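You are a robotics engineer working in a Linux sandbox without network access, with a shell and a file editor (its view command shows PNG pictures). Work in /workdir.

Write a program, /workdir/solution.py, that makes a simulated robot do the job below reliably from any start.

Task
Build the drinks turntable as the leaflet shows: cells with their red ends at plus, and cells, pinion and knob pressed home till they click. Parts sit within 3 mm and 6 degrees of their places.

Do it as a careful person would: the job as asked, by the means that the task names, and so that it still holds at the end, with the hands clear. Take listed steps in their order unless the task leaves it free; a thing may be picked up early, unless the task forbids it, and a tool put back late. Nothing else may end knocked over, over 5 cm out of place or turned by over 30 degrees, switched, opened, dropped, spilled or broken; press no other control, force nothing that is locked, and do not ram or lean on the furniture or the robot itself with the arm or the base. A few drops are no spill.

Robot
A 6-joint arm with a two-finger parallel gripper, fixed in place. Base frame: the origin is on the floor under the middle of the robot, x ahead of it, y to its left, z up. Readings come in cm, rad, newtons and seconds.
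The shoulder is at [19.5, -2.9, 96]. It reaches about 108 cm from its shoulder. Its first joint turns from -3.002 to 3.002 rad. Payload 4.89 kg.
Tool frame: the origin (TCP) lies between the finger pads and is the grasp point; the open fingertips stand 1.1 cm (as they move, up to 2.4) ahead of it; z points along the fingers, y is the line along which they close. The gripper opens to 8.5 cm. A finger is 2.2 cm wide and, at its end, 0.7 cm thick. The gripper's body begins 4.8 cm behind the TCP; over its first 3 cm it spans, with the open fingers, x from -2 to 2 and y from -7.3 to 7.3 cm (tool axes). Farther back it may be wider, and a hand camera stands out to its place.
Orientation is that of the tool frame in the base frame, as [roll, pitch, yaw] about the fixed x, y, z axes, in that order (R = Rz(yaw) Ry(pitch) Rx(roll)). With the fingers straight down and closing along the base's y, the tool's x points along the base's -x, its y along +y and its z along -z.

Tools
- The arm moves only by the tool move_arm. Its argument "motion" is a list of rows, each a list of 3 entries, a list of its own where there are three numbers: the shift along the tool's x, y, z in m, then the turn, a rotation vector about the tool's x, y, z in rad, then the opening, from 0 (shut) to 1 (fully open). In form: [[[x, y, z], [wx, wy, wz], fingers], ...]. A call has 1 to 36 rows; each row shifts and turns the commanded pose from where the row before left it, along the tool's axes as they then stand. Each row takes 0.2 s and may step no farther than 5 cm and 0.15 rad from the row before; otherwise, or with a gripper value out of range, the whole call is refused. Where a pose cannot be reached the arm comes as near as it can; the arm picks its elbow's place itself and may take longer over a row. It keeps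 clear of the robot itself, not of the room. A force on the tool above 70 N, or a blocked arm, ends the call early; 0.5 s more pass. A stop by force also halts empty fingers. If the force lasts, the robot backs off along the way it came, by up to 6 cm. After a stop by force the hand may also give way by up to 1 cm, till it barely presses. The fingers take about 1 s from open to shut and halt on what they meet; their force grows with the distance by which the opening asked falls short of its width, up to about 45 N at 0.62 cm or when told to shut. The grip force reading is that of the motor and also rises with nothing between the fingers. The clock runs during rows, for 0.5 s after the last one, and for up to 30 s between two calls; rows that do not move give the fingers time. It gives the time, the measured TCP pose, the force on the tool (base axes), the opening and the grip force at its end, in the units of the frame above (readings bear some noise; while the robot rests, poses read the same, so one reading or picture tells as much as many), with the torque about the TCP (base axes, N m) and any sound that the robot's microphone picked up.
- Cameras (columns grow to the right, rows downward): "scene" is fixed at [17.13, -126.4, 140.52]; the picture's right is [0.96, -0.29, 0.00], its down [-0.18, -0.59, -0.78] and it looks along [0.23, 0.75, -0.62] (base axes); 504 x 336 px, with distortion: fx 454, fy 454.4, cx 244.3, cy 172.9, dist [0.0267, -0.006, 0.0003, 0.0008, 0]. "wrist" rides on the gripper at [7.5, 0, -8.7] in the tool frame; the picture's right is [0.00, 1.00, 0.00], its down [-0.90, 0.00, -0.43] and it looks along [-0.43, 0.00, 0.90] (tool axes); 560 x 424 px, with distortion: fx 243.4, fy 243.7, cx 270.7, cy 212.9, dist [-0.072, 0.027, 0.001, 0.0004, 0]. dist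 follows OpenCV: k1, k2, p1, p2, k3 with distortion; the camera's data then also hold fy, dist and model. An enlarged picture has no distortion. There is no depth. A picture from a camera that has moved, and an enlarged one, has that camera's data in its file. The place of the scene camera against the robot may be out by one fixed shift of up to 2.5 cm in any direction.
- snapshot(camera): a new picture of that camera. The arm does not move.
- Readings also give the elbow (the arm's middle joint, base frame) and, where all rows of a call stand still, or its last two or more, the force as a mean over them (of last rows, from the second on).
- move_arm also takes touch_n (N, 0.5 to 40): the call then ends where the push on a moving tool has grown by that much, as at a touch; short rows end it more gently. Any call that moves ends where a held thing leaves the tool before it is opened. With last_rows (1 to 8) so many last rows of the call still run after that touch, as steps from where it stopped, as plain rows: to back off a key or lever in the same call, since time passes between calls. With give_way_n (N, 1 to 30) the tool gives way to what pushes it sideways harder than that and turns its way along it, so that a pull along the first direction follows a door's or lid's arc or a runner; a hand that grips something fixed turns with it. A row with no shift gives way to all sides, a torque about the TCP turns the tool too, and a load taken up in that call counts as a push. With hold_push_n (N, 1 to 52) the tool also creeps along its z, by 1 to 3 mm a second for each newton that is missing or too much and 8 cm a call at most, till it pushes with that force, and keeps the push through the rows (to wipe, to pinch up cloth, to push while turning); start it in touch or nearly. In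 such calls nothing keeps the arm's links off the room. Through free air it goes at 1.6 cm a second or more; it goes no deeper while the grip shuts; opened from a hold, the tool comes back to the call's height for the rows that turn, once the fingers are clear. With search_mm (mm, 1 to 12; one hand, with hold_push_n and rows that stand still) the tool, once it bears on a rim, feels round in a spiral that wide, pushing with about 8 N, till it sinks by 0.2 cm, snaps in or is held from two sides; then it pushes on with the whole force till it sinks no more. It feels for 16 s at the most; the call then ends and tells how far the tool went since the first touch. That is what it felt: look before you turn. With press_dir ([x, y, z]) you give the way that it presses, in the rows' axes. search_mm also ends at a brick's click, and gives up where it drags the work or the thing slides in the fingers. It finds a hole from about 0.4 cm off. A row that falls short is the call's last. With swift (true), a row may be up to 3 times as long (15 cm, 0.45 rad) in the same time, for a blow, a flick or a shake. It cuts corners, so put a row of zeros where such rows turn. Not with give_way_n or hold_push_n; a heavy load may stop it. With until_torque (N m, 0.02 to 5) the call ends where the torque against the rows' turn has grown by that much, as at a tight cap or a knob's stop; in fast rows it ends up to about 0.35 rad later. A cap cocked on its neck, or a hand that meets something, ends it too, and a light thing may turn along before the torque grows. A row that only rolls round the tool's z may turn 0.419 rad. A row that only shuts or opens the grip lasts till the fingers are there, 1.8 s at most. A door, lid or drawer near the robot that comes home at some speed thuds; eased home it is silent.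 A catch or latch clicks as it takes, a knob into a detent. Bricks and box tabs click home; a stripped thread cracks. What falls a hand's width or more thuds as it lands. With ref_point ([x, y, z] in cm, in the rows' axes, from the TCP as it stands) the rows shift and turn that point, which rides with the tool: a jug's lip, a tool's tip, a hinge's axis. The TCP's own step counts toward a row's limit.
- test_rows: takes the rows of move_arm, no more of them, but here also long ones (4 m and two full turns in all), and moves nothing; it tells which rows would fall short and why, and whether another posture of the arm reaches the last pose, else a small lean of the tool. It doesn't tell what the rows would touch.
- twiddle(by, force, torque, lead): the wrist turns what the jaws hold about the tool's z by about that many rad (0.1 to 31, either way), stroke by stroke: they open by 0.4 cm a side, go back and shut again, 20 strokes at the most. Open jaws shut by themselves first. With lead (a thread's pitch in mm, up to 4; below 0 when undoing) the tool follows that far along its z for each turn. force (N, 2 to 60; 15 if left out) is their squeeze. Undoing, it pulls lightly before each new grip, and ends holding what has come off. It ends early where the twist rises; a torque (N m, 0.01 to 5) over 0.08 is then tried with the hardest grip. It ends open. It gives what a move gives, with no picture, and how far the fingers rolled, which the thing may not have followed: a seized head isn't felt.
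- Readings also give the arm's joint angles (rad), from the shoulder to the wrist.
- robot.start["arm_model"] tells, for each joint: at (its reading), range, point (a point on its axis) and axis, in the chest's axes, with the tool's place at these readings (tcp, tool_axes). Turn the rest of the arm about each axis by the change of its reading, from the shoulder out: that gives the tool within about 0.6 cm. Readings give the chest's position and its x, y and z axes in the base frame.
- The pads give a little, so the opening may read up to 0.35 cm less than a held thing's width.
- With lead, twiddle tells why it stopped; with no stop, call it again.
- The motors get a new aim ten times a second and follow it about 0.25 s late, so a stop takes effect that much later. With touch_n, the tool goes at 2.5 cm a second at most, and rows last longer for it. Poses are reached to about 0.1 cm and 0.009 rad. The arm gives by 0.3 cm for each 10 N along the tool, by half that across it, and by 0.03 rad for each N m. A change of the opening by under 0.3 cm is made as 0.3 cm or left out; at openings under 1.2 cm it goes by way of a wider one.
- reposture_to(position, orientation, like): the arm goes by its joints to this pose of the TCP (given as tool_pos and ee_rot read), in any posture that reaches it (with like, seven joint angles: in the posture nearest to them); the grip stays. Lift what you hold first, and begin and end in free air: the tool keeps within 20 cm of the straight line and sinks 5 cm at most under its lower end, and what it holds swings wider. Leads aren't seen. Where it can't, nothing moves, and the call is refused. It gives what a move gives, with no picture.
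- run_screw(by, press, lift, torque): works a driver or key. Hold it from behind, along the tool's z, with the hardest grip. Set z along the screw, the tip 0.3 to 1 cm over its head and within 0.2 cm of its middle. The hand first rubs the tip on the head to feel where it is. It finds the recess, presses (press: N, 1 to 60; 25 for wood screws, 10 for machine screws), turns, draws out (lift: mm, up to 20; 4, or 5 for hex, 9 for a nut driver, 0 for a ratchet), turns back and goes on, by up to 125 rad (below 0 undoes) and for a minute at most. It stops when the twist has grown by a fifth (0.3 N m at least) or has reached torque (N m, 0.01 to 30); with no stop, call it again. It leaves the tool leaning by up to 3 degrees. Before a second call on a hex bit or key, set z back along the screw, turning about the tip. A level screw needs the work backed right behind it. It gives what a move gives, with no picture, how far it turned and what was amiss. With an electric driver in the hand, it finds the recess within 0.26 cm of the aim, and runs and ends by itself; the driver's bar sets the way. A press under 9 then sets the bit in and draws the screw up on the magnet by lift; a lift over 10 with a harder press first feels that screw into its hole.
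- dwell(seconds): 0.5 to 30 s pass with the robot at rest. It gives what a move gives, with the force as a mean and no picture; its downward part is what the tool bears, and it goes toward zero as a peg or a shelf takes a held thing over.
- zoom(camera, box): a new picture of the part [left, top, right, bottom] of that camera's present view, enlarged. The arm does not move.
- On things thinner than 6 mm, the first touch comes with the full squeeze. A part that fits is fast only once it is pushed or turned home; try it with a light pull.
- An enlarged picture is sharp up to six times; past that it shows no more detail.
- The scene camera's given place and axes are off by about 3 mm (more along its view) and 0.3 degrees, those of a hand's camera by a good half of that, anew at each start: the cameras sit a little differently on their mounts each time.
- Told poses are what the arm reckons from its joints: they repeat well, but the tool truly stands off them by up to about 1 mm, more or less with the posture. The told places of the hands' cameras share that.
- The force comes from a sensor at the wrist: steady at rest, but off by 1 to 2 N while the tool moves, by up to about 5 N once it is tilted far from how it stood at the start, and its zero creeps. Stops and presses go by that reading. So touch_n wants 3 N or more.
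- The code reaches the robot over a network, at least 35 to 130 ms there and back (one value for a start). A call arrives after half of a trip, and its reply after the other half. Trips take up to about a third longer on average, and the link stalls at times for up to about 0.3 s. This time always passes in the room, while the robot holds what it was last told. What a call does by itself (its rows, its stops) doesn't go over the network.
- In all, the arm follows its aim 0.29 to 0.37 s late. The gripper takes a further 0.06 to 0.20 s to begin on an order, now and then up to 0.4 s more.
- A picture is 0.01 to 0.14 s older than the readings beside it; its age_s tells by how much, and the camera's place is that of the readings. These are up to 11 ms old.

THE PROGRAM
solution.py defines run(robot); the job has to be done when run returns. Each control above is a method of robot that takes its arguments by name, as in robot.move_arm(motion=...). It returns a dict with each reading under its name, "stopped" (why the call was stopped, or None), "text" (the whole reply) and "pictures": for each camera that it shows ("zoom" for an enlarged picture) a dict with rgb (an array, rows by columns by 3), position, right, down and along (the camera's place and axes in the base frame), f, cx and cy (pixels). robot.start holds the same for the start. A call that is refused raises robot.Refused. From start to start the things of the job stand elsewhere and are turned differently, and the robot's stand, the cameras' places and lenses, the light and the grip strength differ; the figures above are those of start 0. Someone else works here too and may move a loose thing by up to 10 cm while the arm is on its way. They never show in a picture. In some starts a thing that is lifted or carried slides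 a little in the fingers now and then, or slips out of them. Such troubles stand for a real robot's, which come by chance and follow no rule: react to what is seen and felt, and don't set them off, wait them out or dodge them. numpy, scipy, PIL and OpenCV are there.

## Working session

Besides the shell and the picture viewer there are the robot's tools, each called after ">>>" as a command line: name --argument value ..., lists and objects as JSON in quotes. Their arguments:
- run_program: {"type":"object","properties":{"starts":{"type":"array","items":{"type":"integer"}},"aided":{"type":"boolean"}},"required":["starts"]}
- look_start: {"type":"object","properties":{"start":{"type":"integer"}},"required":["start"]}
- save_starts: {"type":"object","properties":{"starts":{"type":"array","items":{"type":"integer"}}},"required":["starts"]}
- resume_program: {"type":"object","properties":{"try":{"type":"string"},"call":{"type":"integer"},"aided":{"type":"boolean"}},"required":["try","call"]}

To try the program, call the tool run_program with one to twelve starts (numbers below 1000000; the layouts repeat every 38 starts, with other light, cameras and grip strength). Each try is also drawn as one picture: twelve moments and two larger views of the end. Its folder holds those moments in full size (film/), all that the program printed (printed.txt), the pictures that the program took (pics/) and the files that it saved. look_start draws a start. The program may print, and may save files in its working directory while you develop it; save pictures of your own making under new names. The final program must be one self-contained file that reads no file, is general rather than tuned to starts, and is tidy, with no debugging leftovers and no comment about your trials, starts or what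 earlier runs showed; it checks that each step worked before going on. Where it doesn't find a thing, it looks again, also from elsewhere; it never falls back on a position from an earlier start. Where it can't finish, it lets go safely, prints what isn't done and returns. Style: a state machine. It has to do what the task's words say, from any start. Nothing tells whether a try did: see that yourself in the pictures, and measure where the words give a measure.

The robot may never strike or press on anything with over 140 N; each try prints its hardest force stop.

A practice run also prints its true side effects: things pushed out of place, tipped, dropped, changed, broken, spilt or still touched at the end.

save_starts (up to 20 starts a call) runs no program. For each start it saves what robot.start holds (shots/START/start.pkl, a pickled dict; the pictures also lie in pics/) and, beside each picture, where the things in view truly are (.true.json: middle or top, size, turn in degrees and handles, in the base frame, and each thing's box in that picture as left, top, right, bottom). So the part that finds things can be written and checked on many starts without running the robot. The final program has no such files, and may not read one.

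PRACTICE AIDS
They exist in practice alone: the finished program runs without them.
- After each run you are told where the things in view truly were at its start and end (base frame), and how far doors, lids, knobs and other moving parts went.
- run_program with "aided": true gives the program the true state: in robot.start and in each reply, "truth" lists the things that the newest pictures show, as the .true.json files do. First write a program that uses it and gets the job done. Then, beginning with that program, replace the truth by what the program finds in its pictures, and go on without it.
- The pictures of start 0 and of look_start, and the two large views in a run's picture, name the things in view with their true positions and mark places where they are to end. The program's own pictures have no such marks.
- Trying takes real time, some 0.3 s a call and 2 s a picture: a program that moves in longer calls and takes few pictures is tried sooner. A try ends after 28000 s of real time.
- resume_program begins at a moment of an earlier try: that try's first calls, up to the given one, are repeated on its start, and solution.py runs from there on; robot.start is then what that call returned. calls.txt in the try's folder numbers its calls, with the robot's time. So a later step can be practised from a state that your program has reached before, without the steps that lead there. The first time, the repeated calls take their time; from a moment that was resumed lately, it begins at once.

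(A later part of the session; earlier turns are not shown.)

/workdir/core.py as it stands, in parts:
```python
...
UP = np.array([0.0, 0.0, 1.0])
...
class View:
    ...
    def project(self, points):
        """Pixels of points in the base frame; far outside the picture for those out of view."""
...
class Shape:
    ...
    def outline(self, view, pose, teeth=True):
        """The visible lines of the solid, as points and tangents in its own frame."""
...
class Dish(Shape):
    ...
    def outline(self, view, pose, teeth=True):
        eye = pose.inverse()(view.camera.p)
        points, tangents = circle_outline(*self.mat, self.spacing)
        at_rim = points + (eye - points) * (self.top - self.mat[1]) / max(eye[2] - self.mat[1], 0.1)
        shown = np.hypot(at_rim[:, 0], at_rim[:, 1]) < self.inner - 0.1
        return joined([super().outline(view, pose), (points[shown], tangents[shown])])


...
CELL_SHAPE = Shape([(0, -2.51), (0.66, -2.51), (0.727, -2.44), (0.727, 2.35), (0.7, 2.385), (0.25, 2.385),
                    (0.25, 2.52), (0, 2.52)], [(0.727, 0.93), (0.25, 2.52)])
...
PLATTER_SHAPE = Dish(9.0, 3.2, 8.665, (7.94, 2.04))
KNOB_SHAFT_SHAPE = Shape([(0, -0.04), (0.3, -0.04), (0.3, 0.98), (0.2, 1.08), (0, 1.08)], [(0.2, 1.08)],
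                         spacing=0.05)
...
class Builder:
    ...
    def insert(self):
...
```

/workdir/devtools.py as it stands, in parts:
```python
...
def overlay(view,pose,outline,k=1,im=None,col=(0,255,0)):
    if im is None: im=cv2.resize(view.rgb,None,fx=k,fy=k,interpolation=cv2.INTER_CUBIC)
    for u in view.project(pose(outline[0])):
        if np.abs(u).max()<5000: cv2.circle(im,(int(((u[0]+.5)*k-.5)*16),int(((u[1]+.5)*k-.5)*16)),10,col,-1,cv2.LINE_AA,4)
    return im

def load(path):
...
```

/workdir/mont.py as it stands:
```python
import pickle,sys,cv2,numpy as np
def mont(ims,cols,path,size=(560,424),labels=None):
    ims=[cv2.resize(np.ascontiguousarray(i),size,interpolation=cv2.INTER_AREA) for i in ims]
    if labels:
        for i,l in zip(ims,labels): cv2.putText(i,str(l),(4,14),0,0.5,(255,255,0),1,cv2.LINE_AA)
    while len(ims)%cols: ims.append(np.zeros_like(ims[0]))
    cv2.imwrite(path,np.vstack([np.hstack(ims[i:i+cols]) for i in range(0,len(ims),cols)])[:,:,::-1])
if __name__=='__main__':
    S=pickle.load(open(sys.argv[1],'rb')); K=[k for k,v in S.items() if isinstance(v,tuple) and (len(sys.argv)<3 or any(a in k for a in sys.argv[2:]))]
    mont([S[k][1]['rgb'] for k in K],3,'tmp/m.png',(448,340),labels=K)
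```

>>> run_program --starts '[2,4,6,7,9,17]'

```text
start 2: the program ran to its end; ended at 652 s after 502 calls; force stops 0; side effects: none; picture: runs/020_start2/film.png
truly, at the start (base frame, cm): turntable base middle [49.9, -58.3, 76.4], turned 86.0 degrees; large gear middle [33.4, -40.7, 75.2], turned 94.0 degrees; blue gear middle [26.5, -47.5, 75.0], turned 35.0 degrees; orange roller middle [45.2, -44.1, 75.5], turned -175.0 degrees; orange roller middle [50.6, -43.6, 75.5], turned 5.0 degrees; orange roller middle [56.3, -43.1, 75.5], turned -175.0 degrees; orange roller middle [61.9, -42.6, 75.5], turned -175.0 degrees; turntable platter middle [37.1, -83.0, 75.6], turned 38.0 degrees; brass pinion middle [34.5, -53.4, 75.0], turned -80.0 degrees; speed knob middle [32.9, -59.4, 75.0], turned -61.0 degrees; battery cell middle [43.0, -35.9, 75.2], turned 15.0 degrees; battery cell middle [62.1, -38.5, 75.2], turned -180.0 degrees; carton inner wall middle [41.5, -22.9, 74.1], turned to 0.0 degrees (shut 90.0, open 0.0); carton wall top middle [41.5, -20.7, 74.1], turned to 0.0 degrees (shut 90.0, open 0.0); carton front wall middle [41.5, -18.5, 74.1], turned to -0.0 degrees (shut 90.0, open 0.0); carton left front ear middle [31.5, -18.6, 74.1], turned to 0.0 degrees (shut 90.0, open 0.0)
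truly, at the end (base frame, cm): turntable base middle [49.9, -58.3, 76.4], turned 86.0 degrees; turntable platter middle [47.1, -58.1, 79.4], turned 33.0 degrees; speed knob middle [59.2, -59.0, 77.8], turned -49.0 degrees; leaflet middle [77.4, -71.5, 87.3], turned -80.0 degrees; parts board middle [53.1, -39.3, 74.3], turned -85.0 degrees
truly, parts that move: carton inner wall turns from 90 (shut) to 0 (open) degrees: 0 at the start, 0 to 0 on the way, 0 at the end; carton wall top turns from 90 (shut) to 0 (open) degrees: 0 at the start, 0 to 0 on the way, 0 at the end; carton front wall turns from 90 (shut) to 0 (open) degrees: -0 at the start, -0 to -0 on the way, -0 at the end; carton left front ear turns from 90 (shut) to 0 (open) degrees: 0 at the start, 0 to 0 on the way, 0 at the end; carton right front ear turns from 90 (shut) to 0 (open) degrees: 0 at the start, 0 to 0 on the way, 0 at the end
The turntable is built.

start 4: the program ran to its end; ended at 651 s after 503 calls; force stops 0; side effects: none; picture: runs/020_start4/film.png
truly, at the start (base frame, cm): turntable base middle [35.5, -64.6, 76.4], turned 179.0 degrees; large gear middle [61.8, -45.0, 75.2], turned 122.0 degrees; blue gear middle [33.9, -42.9, 75.0], turned 180.0 degrees; orange roller middle [49.5, -55.7, 75.5], turned 91.0 degrees; orange roller middle [49.6, -61.1, 75.5], turned -89.0 degrees; orange roller middle [49.7, -66.9, 75.5], turned 91.0 degrees; orange roller middle [49.7, -72.5, 75.5], turned 91.0 degrees; turntable platter middle [8.8, -61.3, 75.6], turned 138.0 degrees; brass pinion middle [42.4, -47.6, 75.0], turned 107.0 degrees; speed knob middle [30.7, -48.5, 75.0], turned -121.0 degrees; battery cell middle [52.0, -51.5, 75.0], turned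 -106.0 degrees; battery cell middle [52.5, -80.4, 74.7], turned -90.0 degrees; snow screen middle [-10.5, -52.2, 75.1], turned 180.0 degrees; brass bearing middle [-20.5, -47.5, 74.8], turned -180.0 degrees; brass bearing middle [-20.5, -54.0, 74.8], turned -180.0 degrees; snow drawer middle [-10.5, -70.0, 76.6], turned 180.0 degrees
truly, at the end (base frame, cm): turntable base middle [35.5, -64.6, 76.4], turned 179.0 degrees; turntable platter middle [35.6, -67.3, 79.4], turned 142.0 degrees; speed knob middle [35.6, -55.2, 77.8], turned -120.0 degrees; parts board middle [53.6, -64.0, 74.3], turned -179.0 degrees; leaflet middle [22.6, -91.0, 87.3], turned -174.0 degrees; carton inner wall middle [72.1, -56.5, 74.1], turned to 0.0 degrees (shut 90.0, open 0.0)
truly, parts that move: carton inner wall turns from 90 (shut) to 0 (open) degrees: 0 at the start, 0 to 0 on the way, 0 at the end; carton right front ear turns from 90 (shut) to 0 (open) degrees: 0 at the start, 0 to 0 on the way, 0 at the end; carton wall top turns from 90 (shut) to 0 (open) degrees: 0 at the start, 0 to 0 on the way, 0 at the end; carton front wall turns from 90 (shut) to 0 (open) degrees: -0 at the start, -0 to -0 on the way, -0 at the end; carton left front ear turns from 90 (shut) to 0 (open) degrees: 0 at the start, 0 to 0 on the way, 0 at the end
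The turntable is built.

start 6: the program ran to its end; ended at 126 s after 86 calls; force stops 0; side effects: none; picture: runs/020_start6/film.png
truly, at the start (base frame, cm): turntable base middle [51.5, -73.2, 76.4], turned -90.0 degrees; large gear middle [30.3, -46.9, 75.2], turned -101.0 degrees; blue gear middle [29.1, -60.6, 75.0], turned 53.0 degrees; orange roller middle [37.6, -59.1, 75.5], turned -179.0 degrees; orange roller middle [43.1, -59.0, 75.5], turned 1.0 degrees; orange roller middle [48.8, -58.9, 75.5], turned -179.0 degrees; orange roller middle [54.4, -58.8, 75.5], turned -179.0 degrees; turntable platter middle [42.0, -94.8, 75.6], turned -169.0 degrees; brass pinion middle [36.2, -71.1, 75.0], turned 152.0 degrees; speed knob middle [35.8, -78.1, 75.0], turned -83.0 degrees; battery cell middle [33.9, -46.6, 74.7], turned 53.0 degrees; battery cell middle [59.8, -43.1, 74.7], turned 134.0 degrees; leaflet middle [76.9, -20.5, 87.3], turned -90.0 degrees; yellow tin middle [59.5, -26.5, 75.3], turned -90.0 degrees; purple flask middle [59.5, -13.0, 75.3], turned 0.0 degrees; carton right side middle [51.6, -24.1, 74.1], turned to 0.0 degrees (shut 90.0, open 0.0)
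truly, at the end (base frame, cm): turntable base middle [51.5, -73.2, 76.4], turned -90.0 degrees; large gear middle [30.3, -46.9, 75.2], turned -101.0 degrees; blue gear middle [29.1, -60.6, 75.0], turned 53.0 degrees; orange roller middle [37.6, -59.1, 75.5], turned -179.0 degrees; orange roller middle [54.4, -58.8, 75.5], turned -179.0 degrees; turntable platter middle [42.0, -94.8, 75.6], turned -169.0 degrees; brass pinion middle [36.2, -71.1, 75.0], turned 152.0 degrees; speed knob middle [35.8, -78.1, 75.0], turned -83.0 degrees; battery cell middle [33.9, -46.6, 74.7], turned 53.0 degrees; battery cell middle [59.8, -43.1, 74.7], turned 134.0 degrees; leaflet middle [77.4, -70.2, 87.3], turned -89.0 degrees; parts board middle [45.9, -55.0, 74.3], turned -89.0 degrees
truly, parts that move: carton right side turns from 90 (shut) to 0 (open) degrees: 0 at the start, 0 to 0 on the way, 0 at the end; carton inner wall turns from 90 (shut) to 0 (open) degrees: 0 at the start, 0 to 0 on the way, 0 at the end; carton wall top turns from 90 (shut) to 0 (open) degrees: 0 at the start, 0 to 0 on the way, 0 at the end; carton right front ear turns from 90 (shut) to 0 (open) degrees: 0 at the start, 0 to 0 on the way, 0 at the end; carton front wall turns from 90 (shut) to 0 (open) degrees: -0 at the start, -0 to -0 on the way, -0 at the end; carton left front ear turns from 90 (shut) to 0 (open) degrees: 0 at the start, 0 to 0 on the way, 0 at the end
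cell, grasp: there is no room or reach to take the part and seat it
cell, grasp: there is no room or reach to take the part and seat it
cell, grasp: there is no room or reach to take the part and seat it
cell, grasp: there is no room or reach to take the part and seat it
Not fitted: cell, cell, brass pinion, blue gear, large gear, roller, roller, roller, roller, platter, knob

start 7: the program ran to its end; ended at 730 s after 527 calls; force stops 0; side effects: none; picture: runs/020_start7/film.png
truly, at the start (base frame, cm): turntable base middle [50.4, -71.8, 76.4], turned -96.0 degrees; large gear middle [30.0, -57.0, 75.2], turned 8.0 degrees; blue gear middle [32.9, -67.4, 75.0], turned -127.0 degrees; orange roller middle [42.2, -54.0, 75.5], turned -180.0 degrees; orange roller middle [47.6, -54.0, 75.5], turned 0.0 degrees; orange roller middle [53.4, -54.0, 75.5], turned -180.0 degrees; orange roller middle [59.0, -54.0, 75.5], turned -180.0 degrees; turntable platter middle [42.4, -94.6, 75.6], turned -179.0 degrees; brass pinion middle [35.5, -59.1, 75.0], turned -180.0 degrees; speed knob middle [29.1, -77.3, 75.0], turned -71.0 degrees; battery cell middle [50.9, -41.1, 74.7], turned -13.0 degrees; battery cell middle [59.4, -44.0, 75.2], turned 151.0 degrees; leaflet middle [76.9, -15.5, 87.3], turned -90.0 degrees; purple flask middle [59.5, -8.0, 75.3], turned 0.0 degrees; yellow tin middle [59.5, -21.5, 75.3], turned -90.0 degrees; carton right back ear middle [51.5, -9.9, 74.1], turned to 0.0 degrees (shut 90.0, open 0.0)
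truly, at the end (base frame, cm): turntable base middle [50.4, -71.8, 76.4], turned -96.0 degrees; turntable platter middle [52.8, -72.1, 79.4], turned -177.0 degrees; speed knob middle [29.1, -77.3, 75.0], turned -60.0 degrees; leaflet middle [74.8, -79.7, 87.3], turned -89.0 degrees; parts board middle [50.5, -50.0, 74.3], turned -90.0 degrees
truly, parts that move: carton right back ear turns from 90 (shut) to 0 (open) degrees: 0 at the start, 0 to 0 on the way, 0 at the end; carton inner wall turns from 90 (shut) to 0 (open) degrees: 0 at the start, 0 to 0 on the way, 0 at the end; carton wall top turns from 90 (shut) to 0 (open) degrees: 0 at the start, 0 to 0 on the way, 0 at the end; carton front wall turns from 90 (shut) to 0 (open) degrees: -0 at the start, -0 to -0 on the way, -0 at the end; carton right front ear turns from 90 (shut) to 0 (open) degrees: 0 at the start, 0 to 0 on the way, 0 at the end; carton left front ear turns from 90 (shut) to 0 (open) degrees: 0 at the start, 0 to 0 on the way, 0 at the end
platter, carry: the part does not show in the fingers as it should
platter, carry: the part does not show in the fingers as it should
Not fitted: knob

start 9: the program ran to its end; ended at 701 s after 531 calls; force stops 0; side effects: none; picture: runs/020_start9/film.png
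truly, at the start (base frame, cm): turntable base middle [79.9, -1.3, 76.4], turned -145.0 degrees; large gear middle [58.5, -7.7, 75.2], turned 60.0 degrees; blue gear middle [47.8, 6.8, 75.0], turned -72.0 degrees; orange roller middle [60.9, 5.8, 75.5], turned -135.0 degrees; orange roller middle [64.8, 9.6, 75.5], turned 45.0 degrees; orange roller middle [68.9, 13.7, 75.5], turned -135.0 degrees; orange roller middle [72.8, 17.7, 75.5], turned -135.0 degrees; turntable platter middle [95.9, -23.4, 75.6], turned -42.0 degrees; brass pinion middle [63.7, -5.0, 75.0], turned -64.0 degrees; speed knob middle [66.0, -17.3, 75.0], turned -60.0 degrees; battery cell middle [54.8, 18.9, 74.7], turned -67.0 degrees; battery cell middle [62.5, 21.5, 75.2], turned -102.0 degrees; parts board middle [64.0, 14.5, 74.3], turned -45.0 degrees; carton inner wall middle [45.6, 20.2, 74.1], turned to 0.0 degrees (shut 90.0, open 0.0); carton left front ear middle [35.4, 16.2, 74.1], turned to 0.0 degrees (shut 90.0, open 0.0); carton wall top middle [44.0, 21.8, 74.1], turned to 0.0 degrees (shut 90.0, open 0.0)
truly, at the end (base frame, cm): turntable base middle [79.9, -1.2, 76.4], turned -145.0 degrees; turntable platter middle [81.4, -3.5, 79.4], turned -56.0 degrees; speed knob middle [74.5, 6.4, 77.8], turned -75.0 degrees; parts board middle [64.0, 14.5, 74.3], turned -45.0 degrees; leaflet middle [99.4, 18.2, 87.3], turned -41.0 degrees; carton inner wall middle [45.6, 20.2, 74.1], turned to 0.0 degrees (shut 90.0, open 0.0); carton wall top middle [44.0, 21.8, 74.1], turned to 0.0 degrees (shut 90.0, open 0.0); carton right front ear middle [49.6, 30.4, 74.1], turned to 0.0 degrees (shut 90.0, open 0.0); carton front wall middle [42.4, 23.3, 74.1], turned to -0.0 degrees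 (shut 90.0, open 0.0)
truly, parts that move: carton inner wall turns from 90 (shut) to 0 (open) degrees: 0 at the start, 0 to 0 on the way, 0 at the end; carton left front ear turns from 90 (shut) to 0 (open) degrees: 0 at the start, 0 to 0 on the way, 0 at the end; carton wall top turns from 90 (shut) to 0 (open) degrees: 0 at the start, 0 to 0 on the way, 0 at the end; carton front wall turns from 90 (shut) to 0 (open) degrees: -0 at the start, -0 to -0 on the way, -0 at the end; carton right front ear turns from 90 (shut) to 0 (open) degrees: 0 at the start, 0 to 0 on the way, 0 at the end
platter, carry: the part does not show in the fingers as it should
The turntable is built.

start 17: the program ran to its end; ended at 717 s after 525 calls; force stops 0; side effects: none; picture: runs/020_start17/film.png
truly, at the start (base frame, cm): turntable base middle [66.2, 54.6, 76.4], turned -2.0 degrees; large gear middle [34.7, 37.8, 75.2], turned 59.0 degrees; blue gear middle [64.3, 37.4, 75.0], turned -8.0 degrees; orange roller middle [51.5, 46.8, 75.5], turned -92.0 degrees; orange roller middle [51.7, 52.3, 75.5], turned 88.0 degrees; orange roller middle [51.9, 58.0, 75.5], turned -92.0 degrees; orange roller middle [52.1, 63.6, 75.5], turned -92.0 degrees; turntable platter middle [92.2, 50.1, 75.6], turned -64.0 degrees; brass pinion middle [58.4, 36.3, 75.0], turned 113.0 degrees; speed knob middle [78.4, 34.5, 75.0], turned 10.0 degrees; battery cell middle [37.8, 48.6, 74.7], turned 110.0 degrees; battery cell middle [41.4, 73.9, 74.7], turned 133.0 degrees; carton middle [14.2, 46.5, 74.1], turned 90.0 degrees; carton front wall middle [23.5, 46.5, 74.1], turned to -0.0 degrees (shut 90.0, open 0.0); carton wall top middle [25.7, 46.5, 74.1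], turned to 0.0 degrees (shut 90.0, open 0.0); carton right side middle [14.2, 56.6, 74.1], turned to 0.0 degrees (shut 90.0, open 0.0)
truly, at the end (base frame, cm): turntable base middle [66.2, 54.6, 76.4], turned -2.0 degrees; turntable platter middle [66.3, 57.1, 79.4], turned -42.0 degrees; speed knob middle [65.9, 45.2, 77.8], turned 70.0 degrees; parts board middle [47.8, 55.3, 74.3], turned -2.0 degrees; leaflet middle [72.1, 79.8, 87.3], turned 1.0 degrees; carton inner wall middle [27.9, 46.5, 74.1], turned to 0.0 degrees (shut 90.0, open 0.0)
truly, parts that move: carton front wall turns from 90 (shut) to 0 (open) degrees: -0 at the start, -0 to -0 on the way, -0 at the end; carton wall top turns from 90 (shut) to 0 (open) degrees: 0 at the start, 0 to 0 on the way, 0 at the end; carton right side turns from 90 (shut) to 0 (open) degrees: 0 at the start, 0 to 0 on the way, 0 at the end; carton inner wall turns from 90 (shut) to 0 (open) degrees: 0 at the start, 0 to 0 on the way, 0 at the end; carton left front ear turns from 90 (shut) to 0 (open) degrees: 0 at the start, 0 to 0 on the way, 0 at the end; carton right front ear turns from 90 (shut) to 0 (open) degrees: 0 at the start, 0 to 0 on the way, 0 at the end
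cell, grasp: the part no longer lies where it was seen
The turntable is built.
```

```bash
cd /workdir; cat runs/020_start6/log.txt; echo; grep -n -A200 "identify platter" runs/020_start7/log.txt | cut -c1-170 | head -120
```

```text
  30.6 calibrated [ 54.07 -73.15  76.75] -89.8 [ 7.5   0.19 -8.62] 0.38
  51.3 survey [(array([ 67., -67.,  74.]), array([-21.,   0.]), array([27., 33.]))] [('cell', 0.87), ('cell', 0.86), ('brass pinion', 0.64), ('blue gear', 0.88), ('large gear', 0.85), ('roller', 0.73), ('roller', 0.72), ('roller', 0.66), ('roller', 0.63), ('platter', 0.74), ('knob', 0.79)]
  60.1 identify cell [ 33.9 -46.6  75. ] 0.89 (array([ 33.82, -46.62,  74.44]), 0.83, 173)
  60.1 !! cell, grasp: there is no room or reach to take the part and seat it
  70.7 seated cell [0.04 4.62 1.26] miss 0.22 tilt 0.2 0.48 327
  77.2 identify cell [ 33.8 -46.6  75. ] 0.91 (array([ 33.82, -46.62,  74.43]), 0.8, 172)
  77.2 !! cell, grasp: there is no room or reach to take the part and seat it
  87.8 seated cell [0.01 4.64 1.31] miss 0.27 tilt 0.8 0.5 327
  94.2 identify cell [ 33.8 -46.6  75. ] 0.91 (array([ 33.86, -46.62,  74.44]), 0.79, 173)
  94.2 !! cell, grasp: there is no room or reach to take the part and seat it
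 104.8 seated cell [-0.01  4.61  1.34] miss 0.30 tilt 1.8 0.49 325
 111.2 identify cell [ 33.8 -46.6  75. ] 0.91 (array([ 33.86, -46.62,  74.48]), 0.8, 172)
 111.2 !! cell, grasp: there is no room or reach to take the part and seat it
 121.9 seated cell [-0.02  4.61  1.43] miss 0.39 tilt 4.4 0.48 332
 126.1 !! Not fitted: cell, cell, brass pinion, blue gear, large gear, roller, roller, roller, roller, platter, knob

141: 562.2 identify platter [ 42.4 -94.6  74. ] 0.65 (array([ 42.37, -94.59,  73.98]), 0.84, 513)
142- 562.2 grasp 0.5 [ 37.9 -86.8  78.4] [ 0.03 -0.05 -1.  ] 1.34
143- 569.1 hover [ 42.46 -94.56  73.98] 0.78 [ 42.39 -94.57  74.01] [0. 0. 1.] 0.75
144- 577.4 down True [-0.   -0.06 -0.03]
145- 580.0 grip 0.24 33.4
146- 582.2 in hand [-0.357  8.748  4.258] [ 0.168  0.021 -0.986] was [-3.000e-03  8.821e+00  4.394e+00] 0.37 222
147- 582.2 !! platter, carry: the part does not show in the fingers as it should
148- 584.5 in hand [0.646 8.852 4.136] [-0.272  0.004 -0.962] was [-3.000e-03  8.821e+00  4.394e+00] 0.39 236
149- 584.5 !! platter, carry: the part does not show in the fingers as it should
150- 586.7 in hand [0.278 8.906 4.857] [ 0.024  0.001 -1.   ] was [-3.000e-03  8.821e+00  4.394e+00] 0.49 271
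151- 592.6 in hand [0.323 8.689 4.799] [-0.002  0.039 -0.999] was [0.278 8.906 4.857] 0.79 267
152- 598.9 entry [0.02 0.   1.89] [ 0.02 -0.03 -1.  ]
153- 612.7    gap -0.06 [-0.4  0.3  3.8] 3
154- 613.8    gap -0.07 [-0.6  0.1  6.6] 3
155- 615.0 inserted -0.07 False
156- 630.1 seated platter [ 0.16 -0.15  0.99] miss 0.22 tilt 0.2 0.91 929
157- 633.9 identify knob [ 29.  -77.4  74. ] 0.93 (array([ 29.1 , -77.3 ,  73.84]), 0.94, 111)
158- 633.9 grasp 0.1 [ 29.1 -77.3  76.8] [ 0.  0. -1.] 3.7
159- 637.6 hover [ 29.12 -77.33  73.84] 0.77 [ 29.12 -77.28  73.97] [0. 0. 1.] 0.98
160- 644.9 down False [0.   0.02 0.02]
161- 646.6 grip 2.4 38.7
162- 652.7 confirm [-0.096 -0.016  0.   ] 0.43 102
163- 660.2 confirm [-0.083  0.05   0.   ] 0.47 102
164- 668.0 confirm [-0.114  0.06   0.   ] 0.38 102
165- 675.6 confirm [-0.114  0.109  0.   ] 0.42 102
166- 683.3 confirm [-0.105  0.053  0.   ] 0.54 102
167- 691.0 confirm [-0.087 -0.046  0.   ] 0.5 102
168- 698.5 confirm [-0.08   0.102  0.   ] 0.44 102
169- 706.1 confirm [-0.092  0.022  0.   ] 0.47 102
170- 726.0 seated knob [ -0.14 -12.08   0.17] miss 0.18 tilt 5.2 0.1 222
171- 730.2 !! Not fitted: knob
```

```bash
cd /workdir; for s in 2 4 9 17; do echo == $s; grep -A200 "identify platter" runs/020_start$s/log.txt | cut -c1-170 | head -50; done; grep -B3 -A8 '!!' runs/020_start17/log.txt | head -30
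```

```text
== 2
 535.9 identify platter [ 37.2 -82.9  74. ] 0.69 (array([ 37.14, -82.99,  74.03]), 0.94, 446)
 535.9 grasp 0.01 [ 45.4 -80.   78.4] [ 0.  0. -1.] 1.34
 540.9 hover [ 37.12 -82.93  74.03] 0.89 [ 37.13 -82.96  74.04] [0. 0. 1.] 0.88
 548.7 down True [-0.02  0.01 -0.04]
 550.2 grip 0.39 27.5
 552.4 in hand [ 0.018 -8.699  4.478] [ 0.009 -0.031 -0.999] was [-6.000e-03 -8.803e+00  4.391e+00] 0.66 241
 558.4 in hand [-0.021 -8.701  4.798] [-0.001 -0.043 -0.999] was [ 0.018 -8.699  4.478] 0.88 257
 564.9 entry [ 0.05 -0.02  1.94] [-0.04 -0.01 -1.  ]
 578.4    gap -0.06 [-0.3  0.1  2.9] 3
 579.5    gap -0.11 [-0.6  0.6  6. ] 3
 580.6    gap -0.17 [-0.6  0.9  8. ] 3
 581.8 inserted -0.17 False
 594.7 seated platter [-0.04  0.07  1.02] miss 0.09 tilt 0.4 0.88 919
 598.0 identify knob [ 32.9 -59.5  74. ] 0.93 (array([ 32.98, -59.42,  73.88]), 0.97, 111)
 598.0 grasp 0.05 [ 33.  -59.4  76.9] [ 0.  0. -1.] 3.7
 603.1 hover [ 32.99 -59.43  73.88] 0.74 [ 32.98 -59.42  73.94] [0. 0. 1.] 1.0
 610.5 down False [ 0.03 -0.   -0.08]
 612.3 grip 2.37 30.3
 617.7 confirm [-0.066 -0.035  0.   ] 0.63 102
 617.7 in hand [0.012 0.008 2.805] [-0.     0.006 -1.   ] was [-0.037 -0.048  2.905] 0.81 84
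 624.0 entry [ 0.06 -0.06  1.23] [ 0.    0.01 -1.  ]
 631.9    gap 0.13 [-0.5  0.4  2.9] 3
 633.0    gap 0.12 [-0.6  1.6  6. ] 3
 634.2    gap 0.12 [-1.7  2.6 10. ] 3
 635.3    gap 0.12 [-1.7  2.8 12.1] 3
 636.4    gap 0.11 [-0.5  2.2 15.1] 3
 637.6    gap 0.09 [-1.2  3.2 20.7] 3
 638.7    gap -0.08 [-2.5  2.  21.4] 4
 639.8 inserted -0.08 True
 650.2 seated knob [  0.03 -12.04  -0.02] miss 0.07 tilt 1.1 0.99 222
 651.9 !! The turntable is built.
== 4
 544.8 identify platter [  9.  -61.3  73.9] 0.62 (array([  8.92, -61.29,  73.9 ]), 0.97, 442)
 544.8 grasp 0.02 [  0.6 -58.3  78.3] [ 0.  0. -1.] 1.34
 549.9 hover [  8.9  -61.24  73.9 ] 0.81 [  8.91 -61.27  73.9 ] [0. 0. 1.] 0.89
 557.2 down True [-0.05  0.05  0.06]
 558.7 grip 0.31 26.1
 560.8 in hand [-0.175  8.638  4.925] [-0.001  0.047 -0.999] was [-0.103  8.875  4.491] 0.86 288
 567.5 in hand [-0.119  8.62   4.959] [-0.001  0.052 -0.999] was [-0.175  8.638  4.925] 0.9 297
 573.2 entry [-0.    0.01  2.  ] [ 0.05 -0.01 -1.  ]
 586.2    gap -0.05 [0.6 0.  4. ] 3
 587.3    gap -0.14 [0.6 0.2 6.7] 3
 588.4 inserted -0.14 False
 601.1 seated platter [-0.09 -0.05  0.97] miss 0.11 tilt 0.1 0.88 920
 604.2 identify knob [ 30.8 -48.5  73.9] 0.93 (array([ 30.78, -48.49,  73.73]), 0.93, 111)
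 604.2 grasp 0.01 [ 30.8 -48.5  76.7] [ 0.  0. -1.] 3.7
 608.1 hover [ 30.76 -48.58  73.73] 0.76 [ 30.74 -48.47  73.89] [0. 0. 1.] 0.86
 615.4 down False [0.05 0.02 0.02]
 616.9 grip 2.35 29.7
 621.4 confirm [-0.1    0.154  0.   ] 0.58 102
 621.4 in hand [ 0.093 -0.015  2.95 ] [-0.003 -0.006 -1.   ] was [ 0.006 -0.036  3.023] 0.89 73
 627.4 entry [0.01 0.01 1.26] [-0. -0. -1.]
 635.0    gap 0.15 [-0.6  0.1  2.5] 3
 636.2    gap 0.14 [-0.6  0.7  6.8] 3
 637.2    gap 0.15 [-1.4  2.2 11.6] 3
 638.3    gap 0.15 [-1.2  0.2 15.6] 3
 639.4    gap 0.06 [-2.5  0.9 18.3] 4
 640.5 inserted 0.06 True
 649.9 seated knob [  0.03 -12.06   0.02] miss 0.07 tilt 0.3 0.99 221
 651.5 !! The turntable is built.
== 9
 577.6 identify platter [ 95.9 -23.3  74. ] 0.83 (array([ 95.83, -23.42,  74.05]), 0.93, 450)
 577.6 grasp 0.0 [ 91.4 -31.1  78.5] [ 0.  0. -1.] 1.34
 582.6 hover [ 95.83 -23.45  74.05] 0.86 [ 95.83 -23.42  74.04] [0. 0. 1.] 0.87
 590.6 down True [ 0.06 -0.02 -0.04]
 592.3 grip 0.27 42.2
 594.5 in hand [0.058 8.673 4.86 ] [ 0.006  0.003 -1.   ] was [0.09  8.814 4.377] 0.45 283
 594.5 !! platter, carry: the part does not show in the fingers as it should
 596.7 in hand [0.26  8.659 4.427] [ 0.023  0.018 -1.   ] was [0.09  8.814 4.377] 0.56 257
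 603.1 in hand [0.334 8.658 4.694] [ 0.006  0.031 -1.   ] was [0.26  8.659 4.427] 0.84 275
 609.7 entry [0.   0.02 1.92] [ 0.02  0.03 -1.  ]
 623.5    gap -0.04 [-0.3 -0.1  3.4] 3
 624.6    gap -0.10 [-0.9  0.   6.3] 3
 625.8 inserted -0.1 False
 638.5 seated platter [ 0.13 -0.05  1.01] miss 0.14 tilt 0.1 0.87 905
 642.0 identify knob [ 66.  -17.4  74. ] 0.93 (array([ 65.98, -17.34,  73.89]), 0.98, 111)
 642.0 grasp 0.03 [ 66.  -17.3  76.9] [ 0.  0. -1.] 3.7
 646.0 hover [ 66.04 -17.33  73.89] 0.72 [ 65.97 -17.31  74.07] [0. 0. 1.] 0.99
 653.5 down False [ 0.1  -0.02  0.01]
 655.2 grip 2.36 46.6
 660.9 confirm [-0.142  0.082  0.   ] 0.43 102
 667.6 confirm [-0.134  0.073  0.   ] 0.64 102
 667.6 in hand [ 0.114 -0.022  3.035] [-0.005  0.002 -1.   ] was [ 0.111 -0.032  3.014] 0.85 87
 674.0 entry [-0.02  0.    1.28] [ 0. -0. -1.]
 682.0    gap 0.14 [-0.5 -0.2  4.1] 3
 683.2    gap 0.14 [-0.2 -1.6  6.7] 3
 684.3    gap 0.12 [-1.5 -0.3 11. ] 3
 685.5    gap 0.11 [-0.6 -0.9 14.7] 3
 686.6    gap 0.10 [-1.5 -0.8 18.7] 3
 687.8    gap 0.01 [-3.1 -1.3 21.7] 4
 688.9 inserted 0.01 True
 699.2 seated knob [  0.   -11.99  -0.17] miss 0.17 tilt 0.6 1.0 222
 700.9 !! The turntable is built.
== 17
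 596.5 identify platter [92.2 50.1 74. ] 0.66 (array([92.13, 50.1 , 73.98]), 0.88, 506)
 596.5 grasp 0.11 [86.4 43.3 78.4] [ 0.  0. -1.] 1.34
 603.0 hover [92.12 50.11 73.98] 0.8 [92.11 50.1  73.99] [0. 0. 1.] 0.85
 611.2 down True [-0.01  0.01 -0.02]
 613.0 grip 0.24 39.1
 615.3 in hand [-0.35   8.651  4.494] [-0.003  0.007 -1.   ] was [-0.104  8.819  4.401] 0.63 251
 621.6 in hand [-0.302  8.639  4.749] [-0.014  0.033 -0.999] was [-0.35   8.651  4.494] 0.87 273
 628.4 entry [-0.01 -0.05  2.04] [ 0.02  0.03 -1.  ]
 642.8    gap -0.04 [-0.7 -0.5  4. ] 3
 643.9    gap -0.09 [-0.5 -0.7  6.4] 3
 645.1 inserted -0.09 False
 658.7 seated platter [-0.04 -0.11  1.01] miss 0.12 tilt 0.2 0.89 908
 662.5 identify knob [78.3 34.4 74. ] 0.86 (array([78.38, 34.52, 73.84]), 0.95, 111)
 662.5 grasp 0.07 [78.4 34.5 76.8] [ 0.  0. -1.] 3.7
 666.3 hover [78.45 34.53 73.84] 0.76 [78.37 34.51 73.95] [0. 0. 1.] 1.0
 674.1 down False [ 0.01 -0.06  0.03]
 675.7 grip 2.36 43.9
 681.5 confirm [-0.031 -0.075  0.   ] 0.56 102
 681.5 in hand [ 0.013 -0.028  2.96 ] [-0.002  0.002 -1.   ] was [-0.004  0.065  3.048] 0.86 86
 688.1 entry [ 0.02 -0.01  1.25] [-0.  0. -1.]
 696.5    gap 0.17 [ 0.2 -0.1  4.1] 3
 697.7    gap 0.17 [-0.1  0.4  6.9] 3
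 698.9    gap 0.14 [ 0.2  0.5 10.3] 3
 700.1    gap 0.14 [-0.7  0.3 14.4] 3
 701.3    gap 0.13 [-1.7 -1.  18.3] 3
 702.5    gap 0.02 [-4.1 -1.5 22.5] 4
 703.6 inserted 0.02 True
 714.8 seated knob [-4.000e-02 -1.203e+01 -1.000e-02] miss 0.06 tilt 0.4 1.0 222
 716.6 !! The turntable is built.
  60.2 identify cell [37.7 48.4 75. ] 0.9 (array([37.81, 48.57, 74.48]), 0.81, 171)
  60.2 grasp 0.25 [37.8 48.6 76.5] [ 0.  0. -1.] 2.75
  65.2 hover [37.73 48.83 74.48] 0.08 [37.81 48.57 74.48] [-0.341  0.94   0.001] 0.53
  65.2 !! cell, grasp: the part no longer lies where it was seen
  76.7 seated cell [-0.05  4.62  1.27] miss 0.24 tilt 0.1 0.58 334
  85.8 identify cell [37.4 43.1 75. ] 0.92 (array([37.44, 43.26, 74.48]), 0.76, 170)
  85.8 grasp 0.25 [37.4 43.3 76.5] [ 0.  0. -1.] 2.75
  91.2 hover [37.42 43.41 74.48] 0.81 [37.46 43.3  74.65] [-0.321  0.946  0.037] 0.93
  99.0 down False [-0.02 -0.02  0.02]
 100.8 grip 1.44 44.2
 107.8 confirm [ 0.04  -0.046  0.   ] 0.97 58
 107.8 in hand [-0.106 -0.031  2.072] [-1.    -0.002  0.003] was [-0.011 -0.021  1.991] 0.71 135
--
 702.5    gap 0.02 [-4.1 -1.5 22.5] 4
 703.6 inserted 0.02 True
 714.8 seated knob [-4.000e-02 -1.203e+01 -1.000e-02] miss 0.06 tilt 0.4 1.0 222
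 716.6 !! The turntable is built.
```

```bash
cd /workdir; cat > tmp/v1.py <<'P'
import sys; sys.path.insert(0,'/workdir')
from devtools import *
ims=[];lab=[]
for s in (7,9,2):
    K=load(f'runs/020_start{s}/save.pkl')
    for k in K:
        if k[0]=='hand' and k[1]=='platter':
            v,p=k[2],k[3]
            ims.append(overlay(v,p,PLATTER_SHAPE.outline(v,p))); lab.append(s)
mont(ims,3,'tmp/m.png',labels=lab)
P
python3 tmp/v1.py
```

```text
(no output)
```

View /workdir/tmp/m.png

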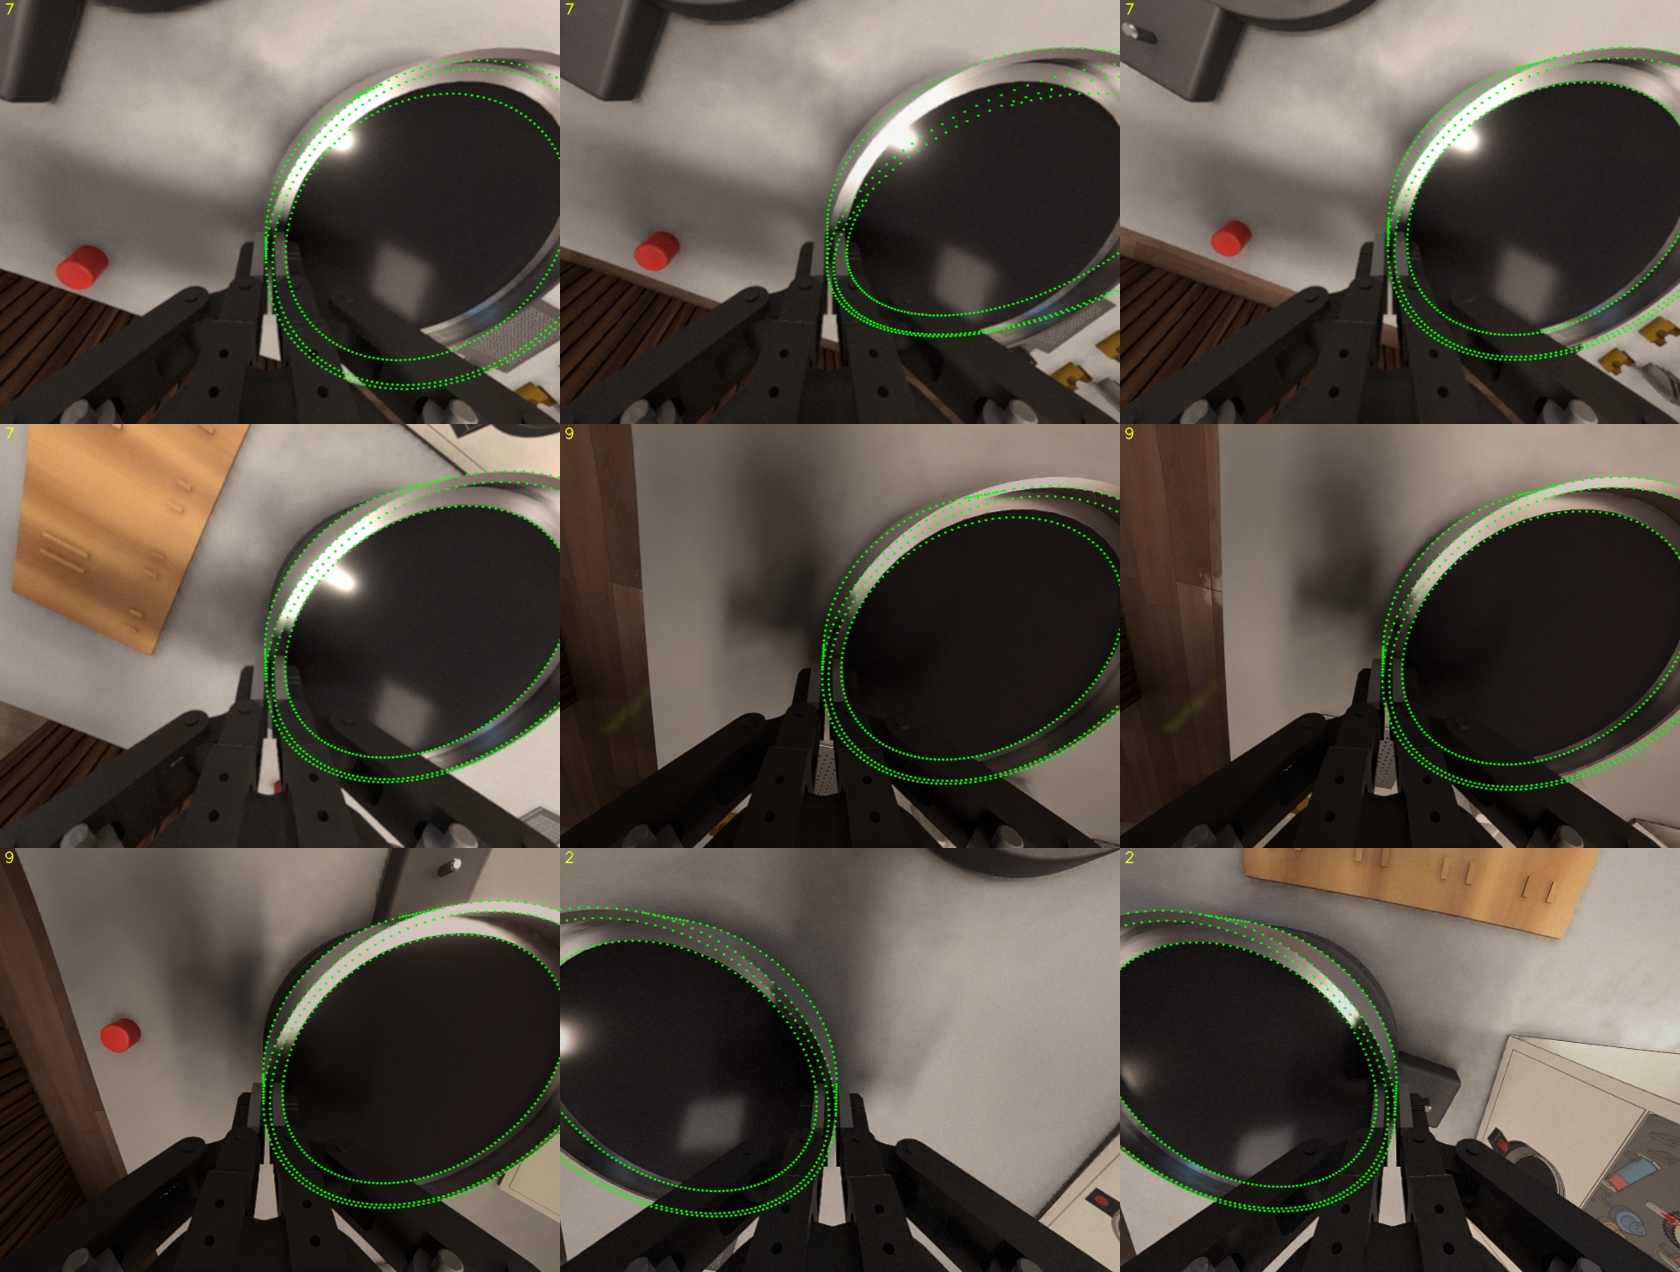

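```bash
cd /workdir; cat > tmp/v2.py <<'P'
import sys; sys.path.insert(0,'/workdir')
from devtools import *
ims=[];lab=[]
for s in (7,9,2,4,17):
    K=load(f'runs/020_start{s}/save.pkl')
    for k in [k for k in K if k[0]=='confirm' and k[1]=='knob'][:1]:
            v,p=k[2],k[3]
            u=v.project(p.p+0.5*UP).astype(int); 
            o=overlay(v,p,KNOB_SHAFT_SHAPE.outline(v,p),3)
            r=cv2.resize(v.rgb,None,fx=3,fy=3,interpolation=cv2.INTER_CUBIC)
            sl=np.s_[max(0,3*u[1]-210):3*u[1]+210,max(0,3*u[0]-140):3*u[0]+140]
            ims.append(np.hstack([r[sl],o[sl]])); lab.append(s)
K=load('runs/020_start6/save.pkl')
k=[k for k in K if k[0]=='identify'][0]
ims.append(overlay(k[2],k[3],CELL_SHAPE.outline(k[2],k[3]))); lab.append(6)
mont(ims,3,'tmp/m.png',labels=lab)
P
python3 tmp/v2.py
```

```text
(no output)
```

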